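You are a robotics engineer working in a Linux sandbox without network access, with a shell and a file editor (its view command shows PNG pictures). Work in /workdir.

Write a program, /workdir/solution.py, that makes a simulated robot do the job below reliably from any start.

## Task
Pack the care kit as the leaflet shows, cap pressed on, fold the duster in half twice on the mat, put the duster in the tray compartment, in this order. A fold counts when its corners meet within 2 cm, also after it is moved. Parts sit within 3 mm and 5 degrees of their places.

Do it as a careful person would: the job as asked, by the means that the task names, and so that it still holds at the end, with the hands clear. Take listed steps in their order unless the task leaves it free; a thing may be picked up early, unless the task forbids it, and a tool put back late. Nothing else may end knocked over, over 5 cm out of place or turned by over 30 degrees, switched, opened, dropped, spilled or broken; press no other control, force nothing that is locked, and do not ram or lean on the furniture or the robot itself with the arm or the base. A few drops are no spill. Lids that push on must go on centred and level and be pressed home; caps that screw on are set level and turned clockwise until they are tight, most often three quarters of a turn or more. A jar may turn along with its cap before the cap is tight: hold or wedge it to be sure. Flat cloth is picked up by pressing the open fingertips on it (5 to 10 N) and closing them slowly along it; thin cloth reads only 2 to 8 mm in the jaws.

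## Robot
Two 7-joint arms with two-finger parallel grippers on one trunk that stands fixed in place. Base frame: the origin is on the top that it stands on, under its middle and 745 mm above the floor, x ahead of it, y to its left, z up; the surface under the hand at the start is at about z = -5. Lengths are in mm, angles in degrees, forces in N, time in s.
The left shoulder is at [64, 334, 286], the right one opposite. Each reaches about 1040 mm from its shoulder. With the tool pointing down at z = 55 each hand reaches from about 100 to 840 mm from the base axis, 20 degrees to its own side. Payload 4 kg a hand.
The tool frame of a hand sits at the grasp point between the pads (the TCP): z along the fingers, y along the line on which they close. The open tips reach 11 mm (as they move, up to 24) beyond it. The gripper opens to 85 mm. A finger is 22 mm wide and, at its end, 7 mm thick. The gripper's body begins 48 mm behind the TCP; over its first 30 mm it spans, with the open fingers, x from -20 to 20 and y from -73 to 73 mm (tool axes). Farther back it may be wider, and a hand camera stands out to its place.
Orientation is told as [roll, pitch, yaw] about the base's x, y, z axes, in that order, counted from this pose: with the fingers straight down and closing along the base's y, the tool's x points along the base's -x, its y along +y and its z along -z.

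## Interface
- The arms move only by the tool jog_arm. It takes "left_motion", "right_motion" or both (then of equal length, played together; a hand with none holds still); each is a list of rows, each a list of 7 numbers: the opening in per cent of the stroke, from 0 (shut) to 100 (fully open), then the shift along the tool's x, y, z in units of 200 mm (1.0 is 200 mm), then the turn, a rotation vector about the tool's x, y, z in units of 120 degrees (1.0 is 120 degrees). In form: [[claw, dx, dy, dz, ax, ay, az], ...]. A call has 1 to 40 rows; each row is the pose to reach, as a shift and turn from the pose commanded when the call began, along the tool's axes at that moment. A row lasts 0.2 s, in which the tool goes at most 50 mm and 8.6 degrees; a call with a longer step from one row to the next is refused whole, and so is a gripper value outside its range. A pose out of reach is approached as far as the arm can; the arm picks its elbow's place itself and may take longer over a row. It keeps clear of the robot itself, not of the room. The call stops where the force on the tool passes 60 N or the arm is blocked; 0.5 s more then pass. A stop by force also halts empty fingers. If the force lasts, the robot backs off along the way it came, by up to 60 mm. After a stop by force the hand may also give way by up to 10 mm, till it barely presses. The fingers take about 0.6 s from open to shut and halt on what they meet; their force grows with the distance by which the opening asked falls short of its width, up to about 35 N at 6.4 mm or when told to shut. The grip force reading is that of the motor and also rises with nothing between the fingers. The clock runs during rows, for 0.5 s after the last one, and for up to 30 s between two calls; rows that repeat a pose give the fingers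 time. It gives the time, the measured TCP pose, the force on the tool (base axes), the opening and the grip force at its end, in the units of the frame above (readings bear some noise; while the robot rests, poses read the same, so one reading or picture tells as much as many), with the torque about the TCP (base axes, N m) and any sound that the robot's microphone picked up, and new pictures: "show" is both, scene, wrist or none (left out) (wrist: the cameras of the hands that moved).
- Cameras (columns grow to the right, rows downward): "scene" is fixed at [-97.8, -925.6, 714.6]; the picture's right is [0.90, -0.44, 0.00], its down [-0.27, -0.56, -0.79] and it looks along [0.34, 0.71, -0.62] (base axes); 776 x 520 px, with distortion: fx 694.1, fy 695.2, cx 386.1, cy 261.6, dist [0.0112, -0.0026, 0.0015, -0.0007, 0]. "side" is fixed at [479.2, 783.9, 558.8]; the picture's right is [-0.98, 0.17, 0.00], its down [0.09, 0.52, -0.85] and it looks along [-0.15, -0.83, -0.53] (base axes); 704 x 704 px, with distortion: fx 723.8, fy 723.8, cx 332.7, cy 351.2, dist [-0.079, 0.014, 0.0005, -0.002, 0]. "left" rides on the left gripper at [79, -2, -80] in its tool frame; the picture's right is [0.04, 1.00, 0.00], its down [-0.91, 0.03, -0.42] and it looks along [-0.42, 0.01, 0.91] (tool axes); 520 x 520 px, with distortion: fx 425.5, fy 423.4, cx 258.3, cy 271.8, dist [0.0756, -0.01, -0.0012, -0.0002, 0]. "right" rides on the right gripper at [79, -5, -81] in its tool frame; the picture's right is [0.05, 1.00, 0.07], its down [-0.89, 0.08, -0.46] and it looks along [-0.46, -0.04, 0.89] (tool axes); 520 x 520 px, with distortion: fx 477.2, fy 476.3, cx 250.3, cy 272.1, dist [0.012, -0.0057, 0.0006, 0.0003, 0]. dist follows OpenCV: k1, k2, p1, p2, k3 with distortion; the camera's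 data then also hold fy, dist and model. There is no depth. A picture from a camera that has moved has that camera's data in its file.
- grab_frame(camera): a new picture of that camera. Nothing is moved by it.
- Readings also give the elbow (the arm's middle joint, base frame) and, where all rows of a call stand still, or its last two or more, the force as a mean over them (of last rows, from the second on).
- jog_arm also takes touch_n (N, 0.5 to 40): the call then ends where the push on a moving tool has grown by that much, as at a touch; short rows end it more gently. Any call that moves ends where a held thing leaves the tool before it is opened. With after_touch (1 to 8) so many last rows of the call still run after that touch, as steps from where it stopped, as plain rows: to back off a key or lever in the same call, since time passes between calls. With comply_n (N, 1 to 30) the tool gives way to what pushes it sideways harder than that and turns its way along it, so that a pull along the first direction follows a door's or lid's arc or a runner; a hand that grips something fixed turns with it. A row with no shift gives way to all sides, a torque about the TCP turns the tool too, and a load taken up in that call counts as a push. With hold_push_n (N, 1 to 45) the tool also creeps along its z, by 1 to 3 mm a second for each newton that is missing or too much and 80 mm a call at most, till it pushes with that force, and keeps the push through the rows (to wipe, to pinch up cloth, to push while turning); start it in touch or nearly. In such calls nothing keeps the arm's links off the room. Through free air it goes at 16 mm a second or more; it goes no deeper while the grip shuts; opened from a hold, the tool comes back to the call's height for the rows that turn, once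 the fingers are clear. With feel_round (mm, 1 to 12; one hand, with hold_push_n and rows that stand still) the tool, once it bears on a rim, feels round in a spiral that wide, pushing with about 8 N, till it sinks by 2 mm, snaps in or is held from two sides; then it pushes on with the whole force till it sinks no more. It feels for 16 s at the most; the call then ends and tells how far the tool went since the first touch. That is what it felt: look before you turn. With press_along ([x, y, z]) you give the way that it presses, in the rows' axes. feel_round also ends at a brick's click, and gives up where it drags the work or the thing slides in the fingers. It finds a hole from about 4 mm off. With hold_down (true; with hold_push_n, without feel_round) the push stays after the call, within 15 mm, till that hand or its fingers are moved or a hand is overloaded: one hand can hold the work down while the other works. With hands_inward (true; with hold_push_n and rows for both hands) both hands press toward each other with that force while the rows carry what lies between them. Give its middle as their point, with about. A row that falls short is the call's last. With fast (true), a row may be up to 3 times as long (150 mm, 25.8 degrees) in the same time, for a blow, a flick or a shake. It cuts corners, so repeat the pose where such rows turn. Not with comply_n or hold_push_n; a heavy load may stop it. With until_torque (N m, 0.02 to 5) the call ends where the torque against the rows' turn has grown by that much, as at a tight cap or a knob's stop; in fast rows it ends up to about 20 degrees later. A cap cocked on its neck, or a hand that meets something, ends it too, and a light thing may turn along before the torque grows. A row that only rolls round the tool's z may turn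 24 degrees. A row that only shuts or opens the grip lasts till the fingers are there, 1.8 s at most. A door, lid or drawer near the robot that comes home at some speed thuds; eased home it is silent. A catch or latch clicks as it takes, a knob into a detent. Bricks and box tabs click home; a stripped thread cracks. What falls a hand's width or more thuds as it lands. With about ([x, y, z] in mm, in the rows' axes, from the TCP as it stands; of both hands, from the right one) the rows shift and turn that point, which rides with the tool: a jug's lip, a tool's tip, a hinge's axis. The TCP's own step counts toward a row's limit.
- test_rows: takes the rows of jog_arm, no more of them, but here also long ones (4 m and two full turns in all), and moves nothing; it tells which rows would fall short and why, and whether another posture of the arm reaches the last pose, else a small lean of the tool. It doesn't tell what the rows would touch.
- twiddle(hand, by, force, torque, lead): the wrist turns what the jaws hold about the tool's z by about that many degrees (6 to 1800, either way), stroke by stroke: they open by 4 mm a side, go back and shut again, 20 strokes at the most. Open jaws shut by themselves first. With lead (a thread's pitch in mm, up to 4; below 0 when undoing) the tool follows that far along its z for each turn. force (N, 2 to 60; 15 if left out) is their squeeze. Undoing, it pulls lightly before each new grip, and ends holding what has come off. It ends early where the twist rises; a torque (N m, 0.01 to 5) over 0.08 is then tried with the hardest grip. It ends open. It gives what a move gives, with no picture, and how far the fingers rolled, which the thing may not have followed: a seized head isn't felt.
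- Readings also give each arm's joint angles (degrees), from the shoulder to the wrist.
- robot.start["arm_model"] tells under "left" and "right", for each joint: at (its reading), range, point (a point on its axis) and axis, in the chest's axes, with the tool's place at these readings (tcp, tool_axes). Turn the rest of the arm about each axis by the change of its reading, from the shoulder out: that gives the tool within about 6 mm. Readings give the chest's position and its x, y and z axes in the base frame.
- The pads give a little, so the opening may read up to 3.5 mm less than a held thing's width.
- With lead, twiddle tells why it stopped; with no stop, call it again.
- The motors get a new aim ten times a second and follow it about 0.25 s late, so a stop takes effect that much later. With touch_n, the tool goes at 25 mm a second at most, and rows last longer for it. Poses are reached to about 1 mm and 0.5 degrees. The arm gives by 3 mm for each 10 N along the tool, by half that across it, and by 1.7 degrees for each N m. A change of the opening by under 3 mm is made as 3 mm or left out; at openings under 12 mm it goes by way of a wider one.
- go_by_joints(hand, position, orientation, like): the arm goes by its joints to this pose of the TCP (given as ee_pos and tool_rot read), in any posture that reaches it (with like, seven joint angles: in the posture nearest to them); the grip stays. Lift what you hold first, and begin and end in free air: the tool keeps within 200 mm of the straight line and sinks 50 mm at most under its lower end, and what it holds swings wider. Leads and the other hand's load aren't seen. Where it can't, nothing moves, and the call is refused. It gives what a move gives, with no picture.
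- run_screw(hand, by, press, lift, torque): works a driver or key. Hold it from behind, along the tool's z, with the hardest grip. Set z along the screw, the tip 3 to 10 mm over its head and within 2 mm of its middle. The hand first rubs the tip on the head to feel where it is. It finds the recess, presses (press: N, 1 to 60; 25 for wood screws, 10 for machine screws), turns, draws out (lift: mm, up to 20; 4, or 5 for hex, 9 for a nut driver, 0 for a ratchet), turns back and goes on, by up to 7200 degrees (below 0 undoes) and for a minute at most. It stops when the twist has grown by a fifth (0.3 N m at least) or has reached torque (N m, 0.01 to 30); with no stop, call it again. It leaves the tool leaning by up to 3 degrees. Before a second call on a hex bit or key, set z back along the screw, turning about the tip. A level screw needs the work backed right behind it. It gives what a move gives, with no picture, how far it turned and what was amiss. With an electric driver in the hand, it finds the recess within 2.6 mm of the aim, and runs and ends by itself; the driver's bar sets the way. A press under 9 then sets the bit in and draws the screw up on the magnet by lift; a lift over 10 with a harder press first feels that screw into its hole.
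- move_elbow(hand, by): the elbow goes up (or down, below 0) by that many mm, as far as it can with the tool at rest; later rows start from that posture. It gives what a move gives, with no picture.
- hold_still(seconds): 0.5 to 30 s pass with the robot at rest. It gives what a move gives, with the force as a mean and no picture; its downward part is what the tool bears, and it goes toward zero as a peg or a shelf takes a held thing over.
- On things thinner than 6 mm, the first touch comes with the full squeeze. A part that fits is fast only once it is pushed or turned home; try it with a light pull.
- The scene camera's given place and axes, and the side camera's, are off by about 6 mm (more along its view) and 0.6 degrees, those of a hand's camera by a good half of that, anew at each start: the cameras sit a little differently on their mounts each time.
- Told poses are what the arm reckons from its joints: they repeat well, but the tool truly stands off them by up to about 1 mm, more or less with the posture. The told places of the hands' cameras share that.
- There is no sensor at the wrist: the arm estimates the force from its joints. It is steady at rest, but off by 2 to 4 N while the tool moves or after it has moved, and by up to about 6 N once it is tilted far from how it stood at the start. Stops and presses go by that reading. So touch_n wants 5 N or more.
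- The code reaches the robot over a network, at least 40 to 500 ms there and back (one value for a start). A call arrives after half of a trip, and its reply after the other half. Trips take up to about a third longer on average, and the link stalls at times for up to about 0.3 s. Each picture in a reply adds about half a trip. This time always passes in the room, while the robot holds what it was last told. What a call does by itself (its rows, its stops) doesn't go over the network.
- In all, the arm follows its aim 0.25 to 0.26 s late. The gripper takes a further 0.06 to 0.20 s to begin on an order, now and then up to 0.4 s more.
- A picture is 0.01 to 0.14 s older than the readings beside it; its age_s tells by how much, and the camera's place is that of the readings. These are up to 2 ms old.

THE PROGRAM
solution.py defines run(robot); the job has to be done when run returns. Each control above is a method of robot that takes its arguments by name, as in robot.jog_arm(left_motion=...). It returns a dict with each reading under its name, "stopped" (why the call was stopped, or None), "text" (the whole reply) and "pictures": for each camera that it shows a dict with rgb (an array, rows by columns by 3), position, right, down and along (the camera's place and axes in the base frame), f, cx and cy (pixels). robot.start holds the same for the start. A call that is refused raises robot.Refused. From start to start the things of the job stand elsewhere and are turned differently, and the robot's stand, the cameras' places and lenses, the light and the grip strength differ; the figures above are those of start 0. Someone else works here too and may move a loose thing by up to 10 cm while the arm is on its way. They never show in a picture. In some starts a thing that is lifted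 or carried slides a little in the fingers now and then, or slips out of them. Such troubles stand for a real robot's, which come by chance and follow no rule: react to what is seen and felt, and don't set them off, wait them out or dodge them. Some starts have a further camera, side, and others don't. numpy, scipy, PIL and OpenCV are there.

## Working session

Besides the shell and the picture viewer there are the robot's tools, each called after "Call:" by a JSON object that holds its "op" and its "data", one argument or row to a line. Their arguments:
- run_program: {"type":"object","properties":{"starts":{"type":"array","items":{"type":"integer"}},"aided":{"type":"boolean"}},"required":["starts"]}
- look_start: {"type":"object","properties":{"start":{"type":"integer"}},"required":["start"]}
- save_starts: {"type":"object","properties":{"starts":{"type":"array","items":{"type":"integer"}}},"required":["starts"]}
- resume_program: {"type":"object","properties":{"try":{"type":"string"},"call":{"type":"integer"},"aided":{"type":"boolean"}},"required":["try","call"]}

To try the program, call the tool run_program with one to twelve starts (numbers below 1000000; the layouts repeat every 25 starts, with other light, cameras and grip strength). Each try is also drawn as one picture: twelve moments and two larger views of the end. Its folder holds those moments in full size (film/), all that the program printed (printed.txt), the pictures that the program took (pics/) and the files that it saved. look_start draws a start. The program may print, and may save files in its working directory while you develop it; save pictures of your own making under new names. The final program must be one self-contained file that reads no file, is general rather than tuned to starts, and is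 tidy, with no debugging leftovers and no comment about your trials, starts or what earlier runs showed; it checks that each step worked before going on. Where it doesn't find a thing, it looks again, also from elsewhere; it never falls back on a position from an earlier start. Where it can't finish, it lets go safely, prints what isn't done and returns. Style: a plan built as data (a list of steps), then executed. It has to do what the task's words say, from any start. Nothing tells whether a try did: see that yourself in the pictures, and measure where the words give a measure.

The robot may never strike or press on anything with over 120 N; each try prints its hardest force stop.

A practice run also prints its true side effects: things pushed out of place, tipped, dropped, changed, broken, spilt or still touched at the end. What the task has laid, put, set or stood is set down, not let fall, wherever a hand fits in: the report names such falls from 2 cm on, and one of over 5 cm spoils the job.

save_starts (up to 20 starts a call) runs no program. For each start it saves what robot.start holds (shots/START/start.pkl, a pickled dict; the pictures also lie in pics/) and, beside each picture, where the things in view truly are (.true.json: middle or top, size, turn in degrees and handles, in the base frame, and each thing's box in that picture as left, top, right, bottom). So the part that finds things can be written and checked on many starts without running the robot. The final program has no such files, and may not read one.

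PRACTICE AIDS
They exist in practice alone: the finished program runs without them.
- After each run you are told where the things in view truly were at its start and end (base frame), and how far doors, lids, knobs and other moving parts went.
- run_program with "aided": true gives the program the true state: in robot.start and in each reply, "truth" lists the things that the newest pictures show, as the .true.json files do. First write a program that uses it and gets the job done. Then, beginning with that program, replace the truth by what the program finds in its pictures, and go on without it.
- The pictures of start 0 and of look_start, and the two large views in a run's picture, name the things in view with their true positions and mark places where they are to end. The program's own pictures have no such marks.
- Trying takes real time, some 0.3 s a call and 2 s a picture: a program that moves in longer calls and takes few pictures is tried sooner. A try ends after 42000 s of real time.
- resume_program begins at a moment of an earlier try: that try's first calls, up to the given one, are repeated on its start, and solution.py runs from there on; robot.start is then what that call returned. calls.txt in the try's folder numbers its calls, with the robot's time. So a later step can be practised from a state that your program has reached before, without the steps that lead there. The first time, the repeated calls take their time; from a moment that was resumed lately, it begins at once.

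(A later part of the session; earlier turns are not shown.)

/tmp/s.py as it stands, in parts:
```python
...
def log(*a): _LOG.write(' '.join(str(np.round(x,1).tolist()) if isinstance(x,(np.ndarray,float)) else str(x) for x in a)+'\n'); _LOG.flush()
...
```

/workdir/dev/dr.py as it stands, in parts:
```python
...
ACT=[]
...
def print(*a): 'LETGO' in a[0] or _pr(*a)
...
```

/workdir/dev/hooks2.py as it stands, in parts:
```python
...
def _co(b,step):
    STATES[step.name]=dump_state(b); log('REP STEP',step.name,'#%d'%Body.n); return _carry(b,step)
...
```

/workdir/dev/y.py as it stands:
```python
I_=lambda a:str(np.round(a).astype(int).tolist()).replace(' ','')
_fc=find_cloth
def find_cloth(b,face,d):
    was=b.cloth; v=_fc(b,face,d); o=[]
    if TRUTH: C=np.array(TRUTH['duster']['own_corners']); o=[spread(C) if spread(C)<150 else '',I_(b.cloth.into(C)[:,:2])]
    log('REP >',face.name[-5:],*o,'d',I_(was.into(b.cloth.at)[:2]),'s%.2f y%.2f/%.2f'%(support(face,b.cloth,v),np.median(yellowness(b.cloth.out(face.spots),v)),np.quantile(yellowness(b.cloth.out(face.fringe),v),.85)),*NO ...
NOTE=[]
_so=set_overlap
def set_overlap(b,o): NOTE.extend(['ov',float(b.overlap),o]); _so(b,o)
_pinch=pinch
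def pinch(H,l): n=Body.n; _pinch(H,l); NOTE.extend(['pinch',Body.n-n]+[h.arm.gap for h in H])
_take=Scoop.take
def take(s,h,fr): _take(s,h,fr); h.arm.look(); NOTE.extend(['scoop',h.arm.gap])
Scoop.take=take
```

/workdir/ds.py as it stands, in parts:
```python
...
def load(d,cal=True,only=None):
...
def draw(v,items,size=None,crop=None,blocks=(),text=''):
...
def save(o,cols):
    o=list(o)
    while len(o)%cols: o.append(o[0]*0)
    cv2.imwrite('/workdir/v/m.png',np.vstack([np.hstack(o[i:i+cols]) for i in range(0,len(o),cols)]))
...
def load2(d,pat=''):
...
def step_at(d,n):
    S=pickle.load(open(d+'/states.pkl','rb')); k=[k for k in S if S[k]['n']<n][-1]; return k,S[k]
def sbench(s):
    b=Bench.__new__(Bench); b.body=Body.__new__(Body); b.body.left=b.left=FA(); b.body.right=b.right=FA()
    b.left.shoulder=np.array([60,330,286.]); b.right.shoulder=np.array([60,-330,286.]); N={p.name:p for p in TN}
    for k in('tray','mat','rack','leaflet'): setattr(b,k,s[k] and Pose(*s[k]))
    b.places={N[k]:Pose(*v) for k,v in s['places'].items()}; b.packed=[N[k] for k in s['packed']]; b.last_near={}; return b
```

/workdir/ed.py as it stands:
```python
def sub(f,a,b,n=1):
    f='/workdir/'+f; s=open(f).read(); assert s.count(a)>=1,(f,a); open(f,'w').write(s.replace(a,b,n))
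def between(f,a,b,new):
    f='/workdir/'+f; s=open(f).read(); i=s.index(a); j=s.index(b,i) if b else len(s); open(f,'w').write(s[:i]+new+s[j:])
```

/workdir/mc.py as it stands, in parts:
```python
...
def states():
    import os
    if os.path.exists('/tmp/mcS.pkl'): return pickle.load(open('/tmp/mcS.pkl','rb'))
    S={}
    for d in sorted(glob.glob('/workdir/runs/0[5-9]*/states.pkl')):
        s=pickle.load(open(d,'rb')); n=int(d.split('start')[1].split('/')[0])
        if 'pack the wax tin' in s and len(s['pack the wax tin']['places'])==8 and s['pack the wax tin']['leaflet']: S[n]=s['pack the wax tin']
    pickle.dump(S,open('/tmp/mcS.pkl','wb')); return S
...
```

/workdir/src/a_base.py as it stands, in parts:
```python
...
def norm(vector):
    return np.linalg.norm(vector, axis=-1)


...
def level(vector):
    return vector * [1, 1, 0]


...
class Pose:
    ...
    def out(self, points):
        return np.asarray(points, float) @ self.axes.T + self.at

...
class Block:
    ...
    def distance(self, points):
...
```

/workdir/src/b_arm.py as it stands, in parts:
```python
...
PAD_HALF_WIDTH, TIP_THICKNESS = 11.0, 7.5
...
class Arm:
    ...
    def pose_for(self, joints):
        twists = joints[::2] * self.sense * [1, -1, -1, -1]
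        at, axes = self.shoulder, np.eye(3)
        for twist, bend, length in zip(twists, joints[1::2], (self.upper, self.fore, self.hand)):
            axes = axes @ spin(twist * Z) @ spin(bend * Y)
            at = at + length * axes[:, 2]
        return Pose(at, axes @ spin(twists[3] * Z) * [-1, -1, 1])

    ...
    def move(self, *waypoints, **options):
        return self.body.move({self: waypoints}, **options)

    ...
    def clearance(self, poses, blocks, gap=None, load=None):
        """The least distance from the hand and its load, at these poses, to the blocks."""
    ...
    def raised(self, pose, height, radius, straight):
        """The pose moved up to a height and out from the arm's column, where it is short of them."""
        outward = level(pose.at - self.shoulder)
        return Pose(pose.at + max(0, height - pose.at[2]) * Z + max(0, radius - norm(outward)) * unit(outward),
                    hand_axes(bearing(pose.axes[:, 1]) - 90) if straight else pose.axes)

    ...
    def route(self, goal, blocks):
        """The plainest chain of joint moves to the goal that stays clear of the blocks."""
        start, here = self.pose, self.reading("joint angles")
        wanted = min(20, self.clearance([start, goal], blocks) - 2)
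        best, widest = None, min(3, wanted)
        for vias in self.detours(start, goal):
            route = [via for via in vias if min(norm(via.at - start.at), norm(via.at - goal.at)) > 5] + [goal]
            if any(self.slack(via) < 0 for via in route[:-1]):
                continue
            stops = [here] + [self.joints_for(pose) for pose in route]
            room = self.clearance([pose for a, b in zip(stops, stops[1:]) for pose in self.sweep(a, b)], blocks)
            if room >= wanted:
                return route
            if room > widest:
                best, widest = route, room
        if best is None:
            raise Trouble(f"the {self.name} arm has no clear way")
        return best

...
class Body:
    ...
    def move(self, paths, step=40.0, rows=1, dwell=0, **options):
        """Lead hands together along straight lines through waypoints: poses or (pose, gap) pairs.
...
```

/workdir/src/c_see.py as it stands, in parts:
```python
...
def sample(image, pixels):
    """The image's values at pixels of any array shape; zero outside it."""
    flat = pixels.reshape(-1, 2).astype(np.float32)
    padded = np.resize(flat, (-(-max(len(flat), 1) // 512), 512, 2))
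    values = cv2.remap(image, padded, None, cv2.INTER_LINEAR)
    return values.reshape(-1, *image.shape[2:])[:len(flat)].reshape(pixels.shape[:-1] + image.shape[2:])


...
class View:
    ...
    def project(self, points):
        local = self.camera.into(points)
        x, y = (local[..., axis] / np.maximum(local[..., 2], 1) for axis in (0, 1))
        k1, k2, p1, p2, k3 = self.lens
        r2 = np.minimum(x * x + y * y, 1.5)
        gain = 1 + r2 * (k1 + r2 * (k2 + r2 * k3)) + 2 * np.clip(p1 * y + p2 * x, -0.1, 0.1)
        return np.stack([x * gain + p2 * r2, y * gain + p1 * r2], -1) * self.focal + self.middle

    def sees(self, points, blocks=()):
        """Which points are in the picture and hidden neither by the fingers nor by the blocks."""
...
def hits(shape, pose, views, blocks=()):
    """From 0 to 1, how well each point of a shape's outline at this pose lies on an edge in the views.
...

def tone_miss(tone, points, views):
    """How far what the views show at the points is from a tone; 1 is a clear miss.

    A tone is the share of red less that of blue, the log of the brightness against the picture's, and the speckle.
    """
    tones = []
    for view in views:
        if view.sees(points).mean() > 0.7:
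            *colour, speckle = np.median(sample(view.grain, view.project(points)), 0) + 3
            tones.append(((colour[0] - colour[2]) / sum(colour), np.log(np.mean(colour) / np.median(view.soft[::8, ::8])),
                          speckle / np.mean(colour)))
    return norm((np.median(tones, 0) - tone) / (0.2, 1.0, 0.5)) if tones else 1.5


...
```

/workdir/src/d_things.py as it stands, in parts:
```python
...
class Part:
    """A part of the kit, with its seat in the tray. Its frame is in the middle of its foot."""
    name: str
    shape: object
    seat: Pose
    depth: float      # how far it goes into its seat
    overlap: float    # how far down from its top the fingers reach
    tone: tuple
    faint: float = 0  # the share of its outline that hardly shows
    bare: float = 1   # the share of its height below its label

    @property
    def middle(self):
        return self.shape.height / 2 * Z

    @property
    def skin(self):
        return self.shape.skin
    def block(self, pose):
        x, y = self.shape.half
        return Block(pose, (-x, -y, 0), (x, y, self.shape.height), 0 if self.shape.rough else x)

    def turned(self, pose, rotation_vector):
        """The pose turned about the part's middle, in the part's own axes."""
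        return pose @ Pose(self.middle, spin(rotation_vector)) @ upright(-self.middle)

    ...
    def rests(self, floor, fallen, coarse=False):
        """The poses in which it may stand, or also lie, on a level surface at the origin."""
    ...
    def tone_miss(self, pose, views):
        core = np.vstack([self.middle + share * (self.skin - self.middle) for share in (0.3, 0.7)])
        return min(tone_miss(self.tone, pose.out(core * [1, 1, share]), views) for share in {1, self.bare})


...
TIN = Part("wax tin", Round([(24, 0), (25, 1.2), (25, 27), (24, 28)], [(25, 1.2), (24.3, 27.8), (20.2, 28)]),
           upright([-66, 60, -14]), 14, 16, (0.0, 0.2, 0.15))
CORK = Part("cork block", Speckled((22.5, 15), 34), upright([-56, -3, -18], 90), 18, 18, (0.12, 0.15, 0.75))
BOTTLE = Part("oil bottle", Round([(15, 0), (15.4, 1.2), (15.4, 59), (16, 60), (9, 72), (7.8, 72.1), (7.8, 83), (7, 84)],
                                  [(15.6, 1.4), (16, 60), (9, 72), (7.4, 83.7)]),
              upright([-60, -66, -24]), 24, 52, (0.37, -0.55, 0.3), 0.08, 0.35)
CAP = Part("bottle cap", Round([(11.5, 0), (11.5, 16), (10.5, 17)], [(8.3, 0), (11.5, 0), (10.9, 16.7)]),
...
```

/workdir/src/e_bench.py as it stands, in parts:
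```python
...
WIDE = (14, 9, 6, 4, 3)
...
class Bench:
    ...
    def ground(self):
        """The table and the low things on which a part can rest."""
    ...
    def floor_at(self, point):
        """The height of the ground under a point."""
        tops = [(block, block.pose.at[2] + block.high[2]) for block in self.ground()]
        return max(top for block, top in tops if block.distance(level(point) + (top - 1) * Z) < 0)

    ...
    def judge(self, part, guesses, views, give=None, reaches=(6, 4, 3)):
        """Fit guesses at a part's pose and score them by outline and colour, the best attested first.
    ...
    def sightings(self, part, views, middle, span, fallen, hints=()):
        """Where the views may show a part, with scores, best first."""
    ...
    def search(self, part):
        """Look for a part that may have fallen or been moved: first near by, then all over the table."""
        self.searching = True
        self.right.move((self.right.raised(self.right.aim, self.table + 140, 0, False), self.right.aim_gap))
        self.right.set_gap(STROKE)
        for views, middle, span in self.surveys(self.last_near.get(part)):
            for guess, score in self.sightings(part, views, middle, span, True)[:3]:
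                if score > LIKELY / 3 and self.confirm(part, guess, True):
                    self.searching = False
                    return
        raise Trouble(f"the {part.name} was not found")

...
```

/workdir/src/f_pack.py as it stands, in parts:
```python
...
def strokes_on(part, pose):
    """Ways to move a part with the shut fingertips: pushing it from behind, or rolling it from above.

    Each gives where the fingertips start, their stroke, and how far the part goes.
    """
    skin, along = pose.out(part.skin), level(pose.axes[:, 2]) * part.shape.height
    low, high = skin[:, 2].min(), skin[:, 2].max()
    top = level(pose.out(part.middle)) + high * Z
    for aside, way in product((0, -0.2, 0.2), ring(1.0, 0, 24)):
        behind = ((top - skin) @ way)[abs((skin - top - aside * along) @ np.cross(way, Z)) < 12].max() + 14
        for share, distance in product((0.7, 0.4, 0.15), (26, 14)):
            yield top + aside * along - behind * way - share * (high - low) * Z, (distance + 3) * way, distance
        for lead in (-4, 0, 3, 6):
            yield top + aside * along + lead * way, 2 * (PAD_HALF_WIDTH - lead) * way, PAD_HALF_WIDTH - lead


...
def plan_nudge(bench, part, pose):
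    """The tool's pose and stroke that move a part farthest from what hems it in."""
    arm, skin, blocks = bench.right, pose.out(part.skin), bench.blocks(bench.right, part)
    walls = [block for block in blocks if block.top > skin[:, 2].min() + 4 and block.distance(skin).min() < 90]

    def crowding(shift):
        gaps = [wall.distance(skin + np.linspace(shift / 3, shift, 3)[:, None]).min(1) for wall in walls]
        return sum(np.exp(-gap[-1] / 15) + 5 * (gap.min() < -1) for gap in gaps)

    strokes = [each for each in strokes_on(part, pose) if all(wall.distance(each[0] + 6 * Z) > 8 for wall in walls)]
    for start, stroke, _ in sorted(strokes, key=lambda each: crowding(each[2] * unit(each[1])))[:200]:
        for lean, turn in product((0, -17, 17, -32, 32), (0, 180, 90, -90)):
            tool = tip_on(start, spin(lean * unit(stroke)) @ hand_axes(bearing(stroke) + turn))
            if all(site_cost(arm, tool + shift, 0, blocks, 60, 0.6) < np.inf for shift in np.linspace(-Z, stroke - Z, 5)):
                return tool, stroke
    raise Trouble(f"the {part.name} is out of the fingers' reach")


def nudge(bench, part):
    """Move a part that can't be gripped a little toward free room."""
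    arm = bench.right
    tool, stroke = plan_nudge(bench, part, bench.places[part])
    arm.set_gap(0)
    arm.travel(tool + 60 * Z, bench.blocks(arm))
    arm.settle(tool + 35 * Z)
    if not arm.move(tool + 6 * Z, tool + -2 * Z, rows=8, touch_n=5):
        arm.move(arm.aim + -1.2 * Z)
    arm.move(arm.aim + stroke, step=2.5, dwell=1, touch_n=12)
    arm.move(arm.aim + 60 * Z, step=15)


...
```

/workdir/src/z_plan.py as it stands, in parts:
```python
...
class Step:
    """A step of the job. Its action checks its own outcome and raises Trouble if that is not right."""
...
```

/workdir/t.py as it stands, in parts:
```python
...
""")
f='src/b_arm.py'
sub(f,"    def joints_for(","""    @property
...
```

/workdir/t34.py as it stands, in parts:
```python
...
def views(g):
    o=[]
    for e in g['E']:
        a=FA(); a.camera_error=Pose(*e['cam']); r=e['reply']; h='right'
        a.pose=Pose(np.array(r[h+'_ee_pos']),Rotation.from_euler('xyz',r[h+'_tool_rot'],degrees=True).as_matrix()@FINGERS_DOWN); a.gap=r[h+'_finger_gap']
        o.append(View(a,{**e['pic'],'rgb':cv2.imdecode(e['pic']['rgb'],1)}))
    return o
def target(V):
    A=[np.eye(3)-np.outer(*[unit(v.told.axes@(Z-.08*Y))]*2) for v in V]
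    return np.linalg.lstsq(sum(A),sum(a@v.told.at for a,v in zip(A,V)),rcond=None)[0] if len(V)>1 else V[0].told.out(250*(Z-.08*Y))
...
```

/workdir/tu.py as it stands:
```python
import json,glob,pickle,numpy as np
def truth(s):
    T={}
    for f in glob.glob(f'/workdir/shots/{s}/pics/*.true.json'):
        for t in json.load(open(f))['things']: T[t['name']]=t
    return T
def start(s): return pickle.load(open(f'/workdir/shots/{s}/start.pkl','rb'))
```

```bash
cd /workdir && cat src/z_plan.py dev/dr.py dev/hooks.py dev/hooks2.py; cat ds.py mk.sh mf.sh
```

```text
# ---------------------------------------------------------------------------------------------
# The plan
# ---------------------------------------------------------------------------------------------

@dataclass(frozen=True)
class Step:
    """A step of the job. Its action checks its own outcome and raises Trouble if that is not right."""
    name: str
    action: object
    arguments: tuple = ()
    attempts: int = 3


def let_go(bench):
    """Set down whatever the hands still hold, and take them up from the work."""
    arms = bench.left, bench.right
    laden = [arm for arm in arms if arm.holds_something]
    if laden:
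        bench.body.move({arm: [Pose(level(arm.aim.at) + (bench.floor_at(arm.aim.at) + 35) * Z, arm.aim.axes)]
                         for arm in laden}, step=5, touch_n=7)
    for arm in laden:
        arm.load = np.empty((0, 3))
        arm.set_gap(arm.gap + 12, 3)
    bench.body.move({arm: [arm.raised(arm.aim, bench.table + 140, 0, False)] for arm in arms}, step=15)


def stand_clear(bench, _attempt):
    for arm in (bench.left, bench.right):
        park(bench, arm)


PLAN = [
    Step("find the tray, the mat and the leaflet", find_furniture),
    Step("find the parts of the kit", find_parts),
    *(Step(f"pack the {part.name}", pack, (part,), 6) for part in LOOSE + RACKED),
    Step("fold the duster in half", fold_first),
    Step("check the first fold", check_strip),
    Step("fold the duster in half again", fold_second),
    Step("square up and check the second fold", square_up),
    Step("put the duster in the compartment", stow, (), 4),
    Step("check the duster in the compartment", check_stowed),
    Step("take the hands clear", stand_clear),
]


def carry_out(bench, step):
    for attempt in range(step.attempts):
        try:
            step.action(bench, attempt, *step.arguments)
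            return True
        except Trouble as trouble:
            print(f"{step.name}: {trouble}")
            with suppress(Trouble):
                let_go(bench)
    return False


def run(robot):
    bench = Bench(robot)
    for index, step in enumerate(PLAN):
        if not carry_out(bench, step):
            print("Not done:", "; ".join(step.name for step in PLAN[index:]))
            return
# practice harness: lay parts by walls or let them go on the way
RNG=None; ARMED=[]
def by_wall(b,a,part):
    r=part.shape.half[0]; arm=b.right
    W=[b.tray@upright([RNG.uniform(-110,110),-100,-30],180) for _ in range(4)]+[b.rack@upright([RNG.uniform(-55,55),19*s,-18],90-90*s) for s in(1,-1,1,-1)]
    for k,yaw in product(RNG.permutation(8),(0,180)):
        w=W[k]; tg=part.rest(w.out([0,r+24,0]),spin((w.yaw+yaw)*Z)@spin(90*Y)); B=b.blocks(arm,part)
        if min(x.distance(tg.out(part.skin)).min() for x in b.parts(part)+b.ground()[1:])<12: continue
        T=[tip_on(w.out([0,2*r+45,3]),hand_axes(w.yaw+y)) for y in(0,180)]; st=-36.5*w.axes[:,1]
        T=[t for t in T if all(site_cost(arm,t+s*st,0,B,60)<np.inf for s in(0,.5,1))]
        t=T and plan_transfer(b,part,b.places[part],tg)
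        if t:
            q=approach(b,part,t); b.lose(part,t.source.at)
            if not q: return
            set_down(b,part,t.target,pick(b,part,q,t.grip)); arm.set_gap(0); arm.travel(T[0]+60*Z,B); arm.move(T[0],step=10); arm.move(T[0]+st,step=2,touch_n=8); arm.move(T[0],T[0]+60*Z,step=10)
            log('REP > wall',part.name,'tray' if k<4 else 'rack'); return
    arm_drop(b,a,part)
def arm_drop(b,a,part): ARMED[:]=[RNG.uniform(.1,1.)]; G_['PART']=part; G_['B_']=b; G_['SRC']=b.places[part].at
_gl=Arm.glide
def glide(s,pose):
    if ARMED and len(s.load):
        P=s.sweep(s.joints_for(s.aim),s.joints_for(pose))[1:]; seat=(B_.tray@PART.seat).at
        k=[i for i,p in enumerate(P) if norm(level(p.at-seat))<(1-ARMED[0])*norm(level(SRC-seat))+12]
        if k:
            k=k[0]; ARMED.clear(); s.move(*P[:k],*[(p,s.gap+14) for p in P[k:k+4]],step=22,dwell=2); s.load=s.load[:0]; raise Trouble('LETGO')
    return _gl(s,pose)
Arm.glide=glide
def seed(b,a): G_['RNG']=np.random.default_rng(int(abs(b.tray.at.sum())*1e4)); G_['WALL']=RNG.uniform()<PWALL
def prep(b,a,part):
    if part in b.places: (by_wall if WALL and part in(BOTTLE,CAP,BEECH,BRUSH) else arm_drop)(b,a,part)
ACT=[]
def _note(name,f):
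    g=G_[name]
    def w(*a,**k): r=g(*a,**k); ACT.append(f(r,*a)); return r
    G_[name]=w
_note('plan_nudge',lambda r,*a:'N'); _note('plan_shift',lambda r,*a:'S' if r else ''); _note('pick',lambda r,*a:'p'); _note('press_home',lambda r,*a:'h')
_s=Bench.search
def search(b,p): _s(b,p); ACT.append('e%d'%norm(terr(p,b.places[p])[0])+I_(b.tray.into(b.places[p].out(p.middle))))
Bench.search=search
def tryp(b,a,part):
    ACT.clear(); ok=_co(b,Step('pack the '+part.name,pack,(part,),4)); t=TRUTH[TN[part]]
    log('REP >',part.name,ok,*ACT[:12],'off',I_(b.tray.into(np.array(t['centre']))-part.seat.out(part.middle)),t['tilt'])
_pr=print
def print(*a): 'LETGO' in a[0] or _pr(*a)
PWALL=.5
PLAN=PLAN[:2]+[Step('seed',seed)]+[s for p in LOOSE+RACKED for s in (Step('prep',prep,(p,)),Step('try',tryp,(p,)))]

# ---- dev hooks
import pickle, time
_LOG=open('log.txt','w')
def log(*a): _LOG.write(' '.join(str(np.round(x,1).tolist()) if isinstance(x,(np.ndarray,float)) else str(x) for x in a)+'\n'); _LOG.flush()
TRUTH={}
_call=Body.call
def _logged(self,control,**k):
    try: r=_call(self,control,**k)
    except Trouble as e: log('REFUSED',e); raise
    Body.n=getattr(Body,'n',0)+1
    extra=[l[:200] for l in r['text'].split('\n') if not l.startswith(('left_','right_','chest','t:','picture')) and 'joints allow' not in l]
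    for h in ('left','right'):
        if h+'_motion' in k or k.get('hand')==h:
            log('#%d t%.1f'%(Body.n,r['t']),control[:3],h[0],{a:b for a,b in k.items() if a in('touch_n','hold_push_n','feel_round','comply_n')} or '',r[h+'_ee_pos'],r[h+'_tool_rot'],'F',r[h+'_force'],'gap',r[h+'_finger_gap'],r[h+'_finger_force'],'q',[round(x) for x in r[h+'_joint angles']],extra or '')
    return r
Body.call=_logged
class Spy:
    def __init__(s,r):
        s._r=r
        if 'arm_model' not in r.start: r.start['arm_model']=pickle.loads(bytes.fromhex(AM))
        for t in r.start.get('truth',[]): TRUTH[t['name']]=t
    def __getattr__(s,k): return getattr(s._r,k)
    def grab_frame(s,camera):
        r=s._r.grab_frame(camera=camera); Body.n=getattr(Body,'n',0)+1
        for t in r.get('truth',[]):
            o=TRUTH.get(t['name']); TRUTH[t['name']]=t
        Spy.last=r
        log('#%d PIC'%Body.n,camera,getattr(Spy,'tag',''))
        return r

import builtins, traceback, sys
DATA=[]; TN={p:('small wax tin' if p is TIN else p.name) for p in LOOSE+RACKED}
def print(*a): log('REP !!',*[str(x)[:230] for x in a])
def _stack(): return '/'.join(f.name for f in traceback.extract_stack()[:-2] if f.name not in('<module>','run','carry_out','_run','w','_look','<genexpr>','look_at','_co','_judge') and 'solution' in f.filename)
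def _look(self):
    Spy.tag=_stack(); p=self.body.robot.grab_frame(camera=self.name)['pictures'][self.name]
    DATA.append(dict(tag=Spy.tag,n=Body.n,pic={**p,'rgb':cv2.imencode('.png',p['rgb'])[1]},truth=Spy.last.get('truth'),hand=self.name,cam=(self.camera_error.at,self.camera_error.axes),
        reply={k:v for k,v in self.body.reply.items() if k.startswith(('left_','right_'))}))
    return View(self,p)
Arm.look=_look
def terr(part,pose):
    t=TRUTH.get(TN[part])
    return (pose.out(part.middle)-t['centre'],'tilt',round(np.degrees(np.arccos(np.clip(pose.axes[2,2],-1,1)))),t['tilt']) if t else (pose.out(part.middle),'tilt',round(np.degrees(np.arccos(np.clip(pose.axes[2,2],-1,1)))))
def trace(o,name,f):
    g=o[name] if isinstance(o,dict) else getattr(o,name)
    def w(*a,**k):
        t=time.process_time(); r=g(*a,**k); log('TR',name,*f(r,*a,**k),'(%.1fs)'%(time.process_time()-t)); return r
    o.__setitem__(name,w) if isinstance(o,dict) else setattr(o,name,w)
G_=globals()
trace(Bench,'judge',lambda r,b,p,*a,**k:(_stack().split('/')[-2:],p.name,[round(float(x[1]),2) for x in r[:3]],*(terr(p,r[0][0]) if r else ())))
trace(G_,'plan_transfer',lambda r,b,p,*a:(p.name,)+((r.cost,'pitch',round(np.degrees(np.arctan2(r.grip.axes[2,0],-r.grip.axes[2,2])))) if r else (None,)))
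trace(G_,'grip_seen',lambda r,p,g,v,*a:(p.name,(g@r.inverse()).at,spin_of((g@r.inverse()).axes),round(support(p.shape,v.tool@r.inverse(),[v]),2)*100,*terr(p,v.tool@r.inverse())))
trace(G_,'proud_by',lambda r,b,p:(p.name,r,TRUTH and TRUTH[TN[p]]['foot_top_z'][0]-TRUTH['wooden tray']['foot_top_z'][1]-p.seat.at[2]))
def _P(p): return None if p is None else (p.at,p.axes)
def dump_state(b):
    return dict(n=Body.n,cloth=_P(b.cloth),tone=b.cloth_tone,ov=b.overlap,**{k:_P(getattr(b,k)) for k in('tray','mat','rack','leaflet')},places={p.name:_P(q) for p,q in b.places.items()},packed=[p.name for p in b.packed],cam=[_P(b.left.camera_error),_P(b.right.camera_error)],searching=b.searching,tcp=b.right.pose.at)
def load_state(b,s):
    N={p.name:p for p in TN}
    for k in('tray','mat','rack','leaflet'): setattr(b,k,s[k] and Pose(*s[k]))
    b.places={N[k]:Pose(*v) for k,v in s['places'].items()}; b.packed=[N[k] for k in s['packed']]; b.searching=s['searching']
    if s.get('cloth'): b.cloth=Pose(*s['cloth']); b.cloth_tone=s['tone']; b.overlap=s['ov']
    b.left.camera_error,b.right.camera_error=[Pose(*c) for c in s['cam']]
STATES={}
_carry=carry_out
def _co(b,step):
    STATES[step.name]=dump_state(b); log('REP STEP',step.name,'#%d'%Body.n); return _carry(b,step)
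carry_out=_co
_run=run
def run(robot):
    try: _run(Spy(robot))
    except Exception: log('REP CRASH',traceback.format_exc()[-900:])
    finally: pickle.dump(DATA,open('data.pkl','wb')); pickle.dump(STATES,open('states.pkl','wb')); log('REP END')
import sys,pickle,glob,time; sys.path.insert(0,'/workdir')
for f in sorted(glob.glob('/workdir/src/[a-z]_*.py')): exec(compile(open(f).read(),f,'exec'))
np.set_printoptions(precision=2,suppress=True,linewidth=170)
class FA:
    def __init__(s): s.camera_error=upright(np.zeros(3)); s.name='right'
RUNS=sorted(glob.glob('/workdir/runs/032_*'),key=lambda d:int(d.split('start')[1]))
def load(d,cal=True,only=None):
    a=FA(); o=[]; T={}
    if cal: a.camera_error=Pose(*pickle.load(open(d+'/cal.pkl','rb'))['cam'])
    for e in pickle.load(open(d+'/data.pkl','rb')):
        T={**T,**{t['name']:t for t in e['truth'] or []}}
        if e['hand']!='right' or (only and not e['tag'].startswith(only)): continue
        r=e['reply']; a.pose=Pose(np.array(r['right_ee_pos']),Rotation.from_euler('xyz',r['right_tool_rot'],degrees=True).as_matrix()@FINGERS_DOWN); a.gap=r['right_finger_gap']
        v=View(a,{**e['pic'],'rgb':cv2.imdecode(e['pic']['rgb'],1)}); v.tag=e['tag']; v.T=T; v.e=e; o.append(v)
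    return o
def ttray(T): t=T['wooden tray']; return upright([*t['centre'][:2],t['foot_top_z'][1]],t['yaw']+90)
def tpose(T,n): t=T[n]; return upright([*t['centre'][:2],t['foot_top_z'][0]],t['yaw'])
def draw(v,items,size=None,crop=None,blocks=(),text=''):
    im=v.rgb[...,::-1].copy(); k=1; o=np.zeros(2)
    if crop is not None:
        c=v.project(crop[0]); r=crop[1]*v.focal[0]/norm(v.camera.at-crop[0]); k=size/2/r; o=c-r
    elif size: k=size/520
    size=size or 520
    im=cv2.warpAffine(im,np.array([[k,0,-k*o[0]],[0,k,-k*o[1]]]),(size,size),flags=cv2.INTER_CUBIC); im=np.clip(im*min(2,230/max(1,np.percentile(im,99))),0,255).astype(np.uint8)
    for j,(shape,pose) in enumerate(items):
        P=shape.outline(pose.into(v.camera.at))[0]; P=pose.out(P); P=P[v.sees(P,blocks)]
        for p in (v.project(P)-o)*k: cv2.circle(im,tuple((p*8).astype(int)),8,[(255,0,255),(0,255,0),(255,255,0),(0,0,255)][j%4],-1,cv2.LINE_AA,3)
    cv2.putText(im,text,(2,12),0,.42,(0,0,255),1); return im
def save(o,cols):
    o=list(o)
    while len(o)%cols: o.append(o[0]*0)
    cv2.imwrite('/workdir/v/m.png',np.vstack([np.hstack(o[i:i+cols]) for i in range(0,len(o),cols)]))
TN={p:('small wax tin' if p is TIN else p.name) for p in LOOSE+RACKED}
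from tu import truth
def fbench(d):
    b=Bench.__new__(Bench); b.body=Body.__new__(Body); b.body.left=b.left=FA(); b.body.right=b.right=FA()
    b.left.shoulder=np.array([60,330,286.]); b.right.shoulder=np.array([60,-330,286.])
    b.tray=Pose(*pickle.load(open(d+'/cal.pkl','rb'))['tray']); b.mat=b.rack=b.leaflet=None; b.places={}; b.packed=[]
    return b
def runs(*ns): return [d for n in ns for d in sorted(glob.glob('/workdir/runs/%03d_*'%n),key=lambda d:int(d.split('start')[1]))]
def load2(d,pat=''):
    import re; o=[]; T={}
    for e in pickle.load(open(d+'/data.pkl','rb')):
        T={**T,**{t['name']:t for t in e['truth'] or []}}
        if not re.search(pat,e['tag']): continue
        a=FA(); h=a.name=e['hand']; a.camera_error=Pose(*e['cam']); r=e['reply']
        a.pose=Pose(np.array(r[h+'_ee_pos']),Rotation.from_euler('xyz',r[h+'_tool_rot'],degrees=True).as_matrix()@FINGERS_DOWN); a.gap=r[h+'_finger_gap']
        v=View(a,{**e['pic'],'rgb':cv2.imdecode(e['pic']['rgb'],1)}); v.tag=e['tag']; v.T=T; v.n=e['n']; v.e=e; o.append(v)
    return o
def step_at(d,n):
    S=pickle.load(open(d+'/states.pkl','rb')); k=[k for k in S if S[k]['n']<n][-1]; return k,S[k]
def sbench(s):
    b=Bench.__new__(Bench); b.body=Body.__new__(Body); b.body.left=b.left=FA(); b.body.right=b.right=FA()
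    b.left.shoulder=np.array([60,330,286.]); b.right.shoulder=np.array([60,-330,286.]); N={p.name:p for p in TN}
    for k in('tray','mat','rack','leaflet'): setattr(b,k,s[k] and Pose(*s[k]))
    b.places={N[k]:Pose(*v) for k,v in s['places'].items()}; b.packed=[N[k] for k in s['packed']]; b.last_near={}; return b
#!/bin/bash
# mk.sh files... : builds solution.py with the arm model embedded (for resumes)
cd /workdir; cat "$@" > solution.py
python3 - <<'F'
import pickle,sys; sys.path.insert(0,'/workdir')
from tu import *
open('/workdir/solution.py','a').write('AM=%r\n'%pickle.dumps(start(0)['arm_model']).hex())
F
python3 /workdir/lint.py
#!/bin/bash
cd /workdir; ./mk.sh src/[a-z]_*.py dev/hooks.py dev/hooks2.py dev/cx.py dev/y.py
```

```bash
cd /workdir && cat > t50.py <<'E'
from ds import *
d=glob.glob('runs/099_start12')[0]
V=load2(d,'confirm')
print([(v.n) for v in V])
V=[v for v in V if v.n in (264,267)]
k,s=step_at(d,264); print(k, s['places'].keys(), s['packed'])
S=pickle.load(open(d+'/states.pkl','rb')); print({k:S[k]['n'] for k in S})
b=sbench(s)
T=V[-1].T; t=T['oil bottle']; print(t)
b.places={p:q for p,q in b.places.items() if p not in (TIN,CORK,BOTTLE)}; b.packed=[TIN,CORK]
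part=BOTTLE
middle=np.array(t['centre'])
hints = [rest + level(middle) for rest in part.rests(b.floor_at(middle), True, coarse=True)]
sc=b.sightings(part,V,middle,70,True,hints)
for pose,score in sc[:3]:
    screens=b.screens(part)
    f=hits(part.shape,pose,V,screens)
    print(score,pose.out(part.middle)-middle,pose.axes[:,2],f.mean(),len(f),part.tone_miss(pose,V),[np.mean(block.distance(pose.out(part.skin)) < -3) for block in b.ground()])
save([draw(v,[(part.shape,sc[0][0])],480,(middle,70),b.screens(part)) for v in V],2)
E
python3 t50.py
```

```text
[66, 69, 72, 75, 78, 81, 84, 87, 121, 124, 192, 195, 264, 267, 270, 273, 276, 279, 318, 321, 324, 327, 330, 333, 373, 376, 379, 382, 385, 388, 403, 406, 409, 412, 415, 418, 457, 460, 463, 466, 469, 472, 512, 515, 518, 521, 524, 527, 542, 545, 548, 551, 554, 557, 596, 599, 602, 605, 608, 611, 651, 654, 657, 660, 663, 666]
pack the oil bottle dict_keys(['white wax stick', 'walnut wax stick', 'beech wax stick', 'wax brush', 'oil bottle', 'bottle cap', 'wax tin', 'cork block']) ['wax tin', 'cork block']
{'find the tray, the mat and the leaflet': 2, 'find the parts of the kit': 24, 'seed': 87, 'prep': 683, 'try': 683, 'pack the wax tin': 87, 'pack the cork block': 159, 'pack the oil bottle': 234, 'pack the bottle cap': 667, 'pack the white wax stick': 671, 'pack the walnut wax stick': 675, 'pack the beech wax stick': 679, 'pack the wax brush': 683}
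{'name': 'oil bottle', 'centre': [603.0, -340.0, 14.0], 'size': [32.0, 32.0, 84.0], 'yaw': -131.0, 'tilt': 90, 'foot_top_z': [-8.0, 37.0]}
0.35422239857469695 [ 1.61 -1.07 -0.77] [-0.74  0.67  0.  ] 0.35434291437466875 238 0.5167865961883163 [np.float64(0.0), np.float64(0.0), np.float64(0.0), np.float64(0.0), np.float64(0.0), np.float64(0.0), np.float64(0.0), np.float64(0.0)]
0.18062522815386195 [-16.99  14.86  -0.34] [-0.75  0.66  0.  ] 0.5551512603168675 222 1.137042018420807 [np.float64(0.0), np.float64(0.0), np.float64(0.0), np.float64(0.0), np.float64(0.0), np.float64(0.06666666666666667), np.float64(0.0), np.float64(0.0)]
0.0458088782384401 [ 19.42 -15.29  -0.67] [ 0.77 -0.63  0.  ] 0.3379049985601095 215 0.8048153878248345 [np.float64(0.0), np.float64(0.0), np.float64(0.17777777777777778), np.float64(0.0), np.float64(0.0), np.float64(0.0), np.float64(0.0), np.float64(0.0)]
```

View /workdir/v/m.png

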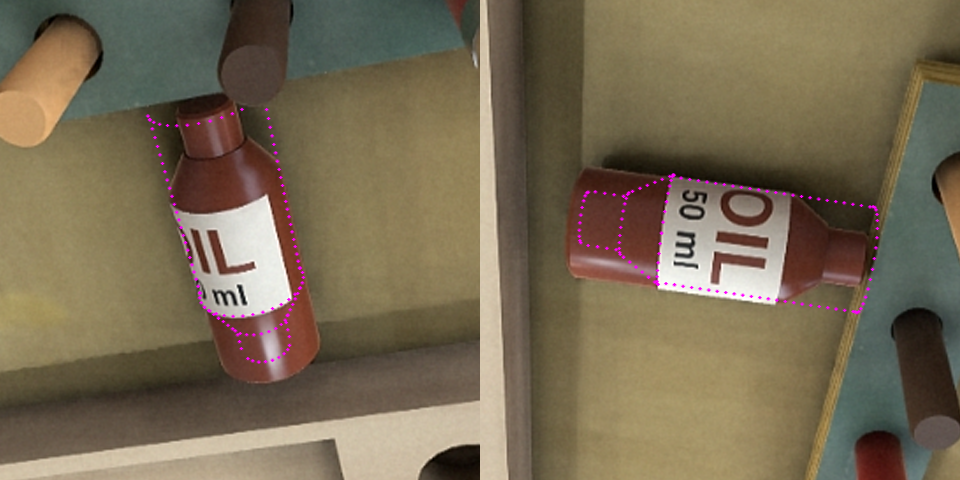

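```bash
cd /workdir && cat >> t50.py <<'E'
g=part.turned(sc[0][0],180*Y)
screens=b.screens(part)
for pose,score in b.judge(part,[g],V,reaches=WIDE):
    f=hits(part.shape,pose,V,screens)
    print(score,pose.out(part.middle)-middle,pose.axes[:,2],f.mean(),len(f),part.tone_miss(pose,V),[np.mean(block.distance(pose.out(part.skin)) < -3) for block in b.ground()])
    core = np.vstack([part.middle + share * (part.skin - part.middle) for share in (0.3, 0.7)])
    for share in (1,.35,.25):
      for view in V:
        points=pose.out(core*[1,1,share])
        *colour, speckle = np.median(sample(view.grain, view.project(points)), 0) + 3
        print(share,view.sees(points).mean(),np.round(((colour[0] - colour[2]) / sum(colour), np.log(np.mean(colour) / np.median(view.soft[::8, ::8])),speckle / np.mean(colour)),2))
save([draw(v,[(part.shape,pose)],480,(middle,70),b.screens(part)) for v in V],2)
E
python3 t50.py | tail -8
```

```text
0.0458088782384401 [ 19.42 -15.29  -0.67] [ 0.77 -0.63  0.  ] 0.3379049985601095 215 0.8048153878248345 [np.float64(0.0), np.float64(0.0), np.float64(0.17777777777777778), np.float64(0.0), np.float64(0.0), np.float64(0.0), np.float64(0.0), np.float64(0.0)]
0.29588330991145895 [-0.05 -0.02 -0.41] [ 0.75 -0.66 -0.  ] 0.6295124580686408 257 1.1742077444773587 [np.float64(0.0), np.float64(0.0), np.float64(0.0), np.float64(0.0), np.float64(0.0), np.float64(0.0), np.float64(0.0), np.float64(0.0)]
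1 1.0 [0.06 0.43 0.18]
1 1.0 [ 0.09 -0.02  0.42]
0.35 1.0 [0.04 0.46 0.18]
0.35 1.0 [ 0.27 -0.61  0.31]
0.25 1.0 [0.12 0.11 0.3 ]
0.25 1.0 [ 0.26 -0.6   0.3 ]
```

View /workdir/v/m.png

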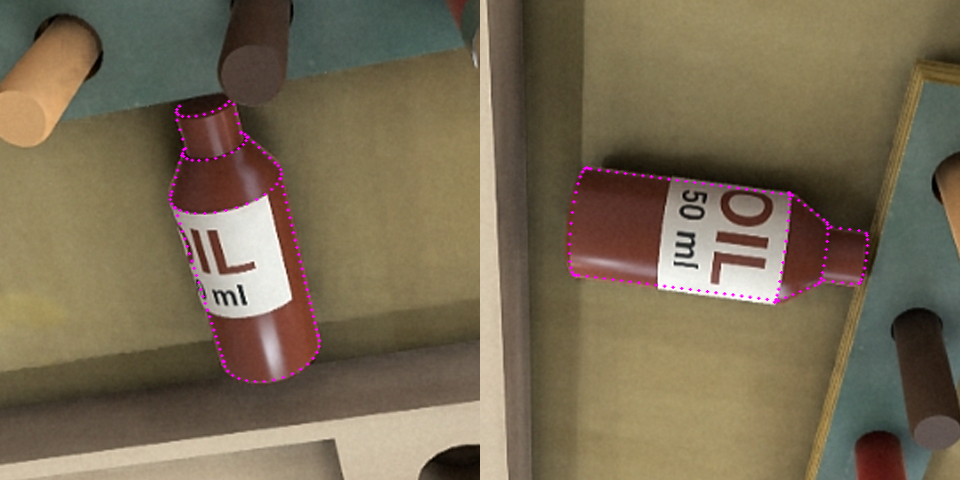

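```bash
cd /workdir && cat t33.py t34.py; nproc
```

```text
from ds import *
import re
# index of picture groups with the part they are about
G=[]
for d in runs(65,73,78,98):
    try: D=pickle.load(open(d+'/data.pkl','rb')); S=pickle.load(open(d+'/states.pkl','rb'))
    except Exception as e: print(d,e); continue
    byn={e['n']:e for e in D}; T={}; TT={}
    for e in D: T={**T,**{t['name']:t for t in e['truth'] or []}}; TT[e['n']]=T
    cur=[]; cnt={}
    for l in open(d+'/log.txt'):
        m=re.match(r'#(\d+) PIC right (\S+)',l)
        if m:
            if cur and byn[cur[-1]]['tag']!=m[2]: cur=[]
            cur.append(int(m[1]))
        m=re.match(r"TR judge \[.*?\] ([a-z ]+) \[",l)
        if m and cur:
            tag=byn[cur[0]]['tag']; kind=[k for k in('confirm','approach','proud_by','look_around','surveys') if k in tag]
            if kind and 'search' in tag or kind and kind[0]!='look_around':
                k=[k for k in S if S[k]['n']<cur[0]][-1]; s=dict(S[k])
                if s['rack'] is None:
                    nx=[x for x in S.values() if x['rack'] is not None]
                    if nx: s['rack']=nx[0]['rack']; s['places']={n:p for n,p in nx[0]['places'].items() if 'stick' in n or 'brush' in n}
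                cnt[kind[0],m[1]]=cnt.get((kind[0],m[1]),0)+1
                if s['rack'] is not None and cnt[kind[0],m[1]]<=(14 if kind[0]=='confirm' else 3):
                    G.append(dict(d=d[14:].replace('_start',':'),kind=kind[0],part=m[1],E=[byn[n] for n in cur],T=TT[cur[-1]],s=s,tag=tag))
            cur=[]
pickle.dump(G,open('/tmp/G.pkl','wb'))
from collections import Counter
print(Counter((g['kind'],'search' in g['tag']) for g in G))
print(Counter((g['kind'],g['part']) for g in G if 'search' in g['tag']))
print(G[0]['T']['wax brush'])
from ds import *
from multiprocessing import Pool
cv2.setNumThreads(1)
G=pickle.load(open('/tmp/G.pkl','rb')); N={p.name:p for p in TN}
def views(g):
    o=[]
    for e in g['E']:
        a=FA(); a.camera_error=Pose(*e['cam']); r=e['reply']; h='right'
        a.pose=Pose(np.array(r[h+'_ee_pos']),Rotation.from_euler('xyz',r[h+'_tool_rot'],degrees=True).as_matrix()@FINGERS_DOWN); a.gap=r[h+'_finger_gap']
        o.append(View(a,{**e['pic'],'rgb':cv2.imdecode(e['pic']['rgb'],1)}))
    return o
def target(V):
    A=[np.eye(3)-np.outer(*[unit(v.told.axes@(Z-.08*Y))]*2) for v in V]
    return np.linalg.lstsq(sum(A),sum(a@v.told.at for a,v in zip(A,V)),rcond=None)[0] if len(V)>1 else V[0].told.out(250*(Z-.08*Y))
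def one(i):
    g=G[i]; V=views(g); p=N[g['part']]; b=sbench(g['s']); was=b.places.pop(p,None); t=g['T'][TN[p]]; c=np.array(t['centre']); fallen='search' in g['tag']
    err=lambda q:round(norm(q.out(p.middle)-c),1)
    if g['kind']=='confirm':
        m=target(V); guess=b.judge(p,[r+level(m) for r in p.rests(b.floor_at(m),fallen,True)],V)[0][0]
        it=iter([V,[]]); b.look_at=lambda*a,**k:next(it); J=[]; j=b.sightings
        def jj(*a,**k): r=j(*a,**k); J.extend(r); return r
        b.sightings=jj; import ds; ds.LIKELY=-9; b.confirm(p,guess,fallen); ds.LIKELY=LIKELY
        q=b.places[p]; return i,err(q),[s for x,s in J if x is q][0],round(norm(level(m-c))),t['tilt']
    if g['kind'] in('surveys','look_around'):
        m,span=(target(V),230) if g['kind']=='surveys' else (b.right.shoulder+300*X,620)
        S=b.sightings(p,V,m,span,True); U=[]
        for q,s in S:
            if all(norm(q.at-u.at)>20 for u,_ in U): U.append((q,s))
        k=[k for k,(q,s) in enumerate(U) if err(q)<25]
        return i,k[0] if k else -1,U[k[0]][1] if k else 0,round(max([s for q,s in U if err(q)>25],default=0),2),t['tilt'],sum(v.sees(c[None])[0] for v in V)
    if t['tilt']<3:
        q,s=b.judge(p,[tpose(g['T'],TN[p])],V,*([(0.6,0.6,3,1,1,1)] if g['kind']=='proud_by' else [None,WIDE]))[0]; return i,err(q),s
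    return i,0,1
if __name__=='__main__':
    K=sys.argv[1].split(',')
    R=Pool(2).map(one,[i for i,g in enumerate(G) if g['kind'] in K],4)
    pickle.dump(R,open('/tmp/R.pkl','wb'))
    for k in K:
        print(k)
        for n in N:
            r=[x for x in R if G[x[0]]['kind']==k and G[x[0]]['part']==n]
            if not r: continue
            if k in('surveys','look_around'): print(' ',n,*['%d:r%d %.2f/%.2f t%d v%d;'%x for x in r]); continue
            ok=sorted(x[2] for x in r if x[1]<4); bad=sorted((x for x in r if x[1]>=4),key=lambda x:-x[2])
            print(' ',n,len(ok),'low',np.array(ok[:4]),'med %.2f'%np.median(ok),'| bad',len(bad),*['%d:e%.0f %.2f'%x[:3]+str(x[3:]).replace(' ','') for x in bad[:5]])
2
```

```bash
cd /workdir && export OMP_NUM_THREADS=1 && sed -i 's/runs(65,73,78,98)/runs(65,73,78,98,99)/' t33.py && python3 t33.py | head -2 && python3 - <<'E'
from ed import *
sub('src/c_see.py','''def tone_miss(tone, points, views):
    """How far what the views show at the points is from a tone; 1 is a clear miss.
''','''def tone_miss(tone, points, views, share=1.0):
    """How far what the views show at the points, or at their darkest share, is from a tone; 1 is a clear miss.
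''')
sub('src/c_see.py','''            *colour, speckle = np.median(sample(view.grain, view.project(points)), 0) + 3
''','''            *colour, speckle = np.quantile(sample(view.grain, view.project(points)), share / 2, 0) + 3
''')
sub('src/d_things.py','''pose.out(core * [1, 1, share]), views) for share''','''pose.out(core), views, share) for share''')
sub('src/d_things.py','''# the share of its height below its label''','''# the share of it that its label leaves to be seen''')
sub('src/d_things.py','''0.08, 0.35)''','''0.08, 0.3)''')
E
sed -i "s/if g\['kind'\] in K\],4)/if g['kind'] in K and (len(sys.argv)<3 or g['part']==sys.argv[2])],2)/" t34.py; time timeout 560 python3 t34.py confirm 'oil bottle'
```

```text
Counter({('approach', False): 461, ('proud_by', False): 389, ('confirm', False): 208, ('confirm', True): 196, ('surveys', True): 103, ('look_around', True): 17})
Counter({('confirm', 'wax brush'): 56, ('confirm', 'oil bottle'): 51, ('confirm', 'bottle cap'): 36, ('confirm', 'cork block'): 23, ('surveys', 'cork block'): 22, ('surveys', 'oil bottle'): 18, ('surveys', 'wax brush'): 18, ('surveys', 'bottle cap'): 16, ('surveys', 'wax tin'): 13, ('confirm', 'wax tin'): 13, ('look_around', 'oil bottle'): 10, ('confirm', 'walnut wax stick'): 7, ('surveys', 'walnut wax stick'): 6, ('surveys', 'beech wax stick'): 5, ('confirm', 'beech wax stick'): 5, ('surveys', 'white wax stick'): 5, ('confirm', 'white wax stick'): 5, ('look_around', 'bottle cap'): 3, ('look_around', 'wax brush'): 3, ('look_around', 'cork block'): 1})
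confirm
  oil bottle 86 low [0.55 0.56 0.56 0.57] med 0.70 | bad 15 732:e1365 0.25(1204,90) 726:e1374 0.23(1209,90) 721:e1332 0.22(1108,90) 731:e1414 0.21(1198,90) 724:e1360 0.20(1197,90)
real	2m20.239s
user	4m33.308s
sys	0m1.068s
```

```bash
cd /workdir && export OMP_NUM_THREADS=1 && cat > t51.py <<'E'
from t34 import *
o=[]
for i,g in enumerate(G):
    if g['kind']=='confirm' and g['part']=='oil bottle':
        t=g['T']['oil bottle']; c=np.array(t['centre']); V=views(g)
        if t['tilt']<80 or norm(level(target(V)-c))>50: continue
        b=sbench(g['s']); p=BOTTLE; b.places.pop(p,None)
        R=b.judge(p,[r+level(c) for r in p.rests(b.floor_at(c),True,True)],V,reaches=WIDE)
        q,s=R[0]; rev=max(x for r,x in R if r.axes[:,2]@q.axes[:,2]<0)
        print(i,'%.2f/%.2f'%(s,rev),end='; ')
E
time python3 t51.py
```

```text
77 0.69/0.25; 79 0.70/0.26; 81 0.70/0.25; 82 0.56/0.26; 84 0.63/0.28; 86 0.59/0.26; 87 0.58/0.25; 88 0.59/0.23; 89 0.57/0.24; 90 0.57/0.25; 91 0.57/0.26; 92 0.56/0.27; 93 0.58/0.27; 713 0.59/0.28; 716 0.59/0.27; 1106 0.68/0.37; 1302 0.66/0.36; 1303 0.60/0.29; 1306 0.67/0.35; 1307 0.60/0.31; 1310 0.68/0.36; 1311 0.60/0.30; 1312 0.71/0.32; 1314 0.66/0.35; 1315 0.59/0.31; 1318 0.67/0.35; 1342 0.63/0.32; 
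real	0m24.511s
user	0m23.767s
sys	0m0.576s
```

```bash
cd /workdir && python3 - <<'E'
from ed import *
sub('src/b_arm.py','self.clearance([start, goal], blocks) - 2)','self.clearance([start, self.pose_for(here), goal], blocks) - 2)')
sub('src/e_bench.py','self.right.move((self.right.raised(self.right.aim, self.table + 140, 0, False), self.right.aim_gap))','self.right.move(self.right.raised(self.right.aim, self.table + 170, 0, False))')
sub('src/f_pack.py','''    Each gives where the fingertips start, their stroke, and how far the part goes.
''','''    Each gives where the fingertips start, their stroke, how far the part goes, and how much lower they feel for it.
''')
sub('src/f_pack.py','(distance + 3) * way, distance\n','(distance + 3) * way, distance, 2\n')
sub('src/f_pack.py','2 * (PAD_HALF_WIDTH - lead) * way, PAD_HALF_WIDTH - lead\n','2 * (PAD_HALF_WIDTH - lead) * way, PAD_HALF_WIDTH - lead, 8\n')
sub('src/f_pack.py','''"""The tool's pose and stroke that move''','''"""The tool's pose, stroke and depth of feeling that move''')
sub('src/f_pack.py','for start, stroke, _ in sorted','for start, stroke, _, depth in sorted')
sub('src/f_pack.py','return tool, stroke\n','return tool, stroke, depth\n')
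sub('src/f_pack.py','tool, stroke = plan_nudge','tool, stroke, depth = plan_nudge')
sub('src/f_pack.py','arm.move(tool + 6 * Z, tool + -2 * Z, rows=8, touch_n=5)','arm.move(tool + 4 * Z, tool + -depth * Z, rows=10, touch_n=5)')
sub('dev/dr.py','PWALL=.5','PWALL=1')
sub('dev/dr.py','''    ACT.clear(); ok=_co(b,Step('pack the '+part.name,pack,(part,),4));''','''    ACT.clear(); ok=_co(b,Step('pack the '+part.name,pack,(part,),4)); b.searching=False;''')
E
./mk.sh src/[a-z]_*.py dev/hooks.py dev/hooks2.py dev/cx.py dev/y.py dev/dr.py; cat rep.sh
```

```text
undefined B_ glide
undefined PART glide
undefined SRC glide
undefined WALL prep
#!/bin/bash
cd /workdir; n=${1:-$(ls runs | tail -1 | cut -d_ -f1)}; for d in $(ls -dv runs/${n}_*); do echo $d $(grep -E '^#[0-9]+ t' $d/log.txt | tail -1 | cut -d' ' -f1,2) $(grep 'TR proud' $d/log.txt | awk '{printf "%s/%s ",$(NF-2),$(NF-1)}'); grep -E 'REP (!!|CRASH|>)|Error' $d/log.txt | cut -c5-${2:-170}; grep -E '^  File' $d/log.txt | tail -2; done; date
```

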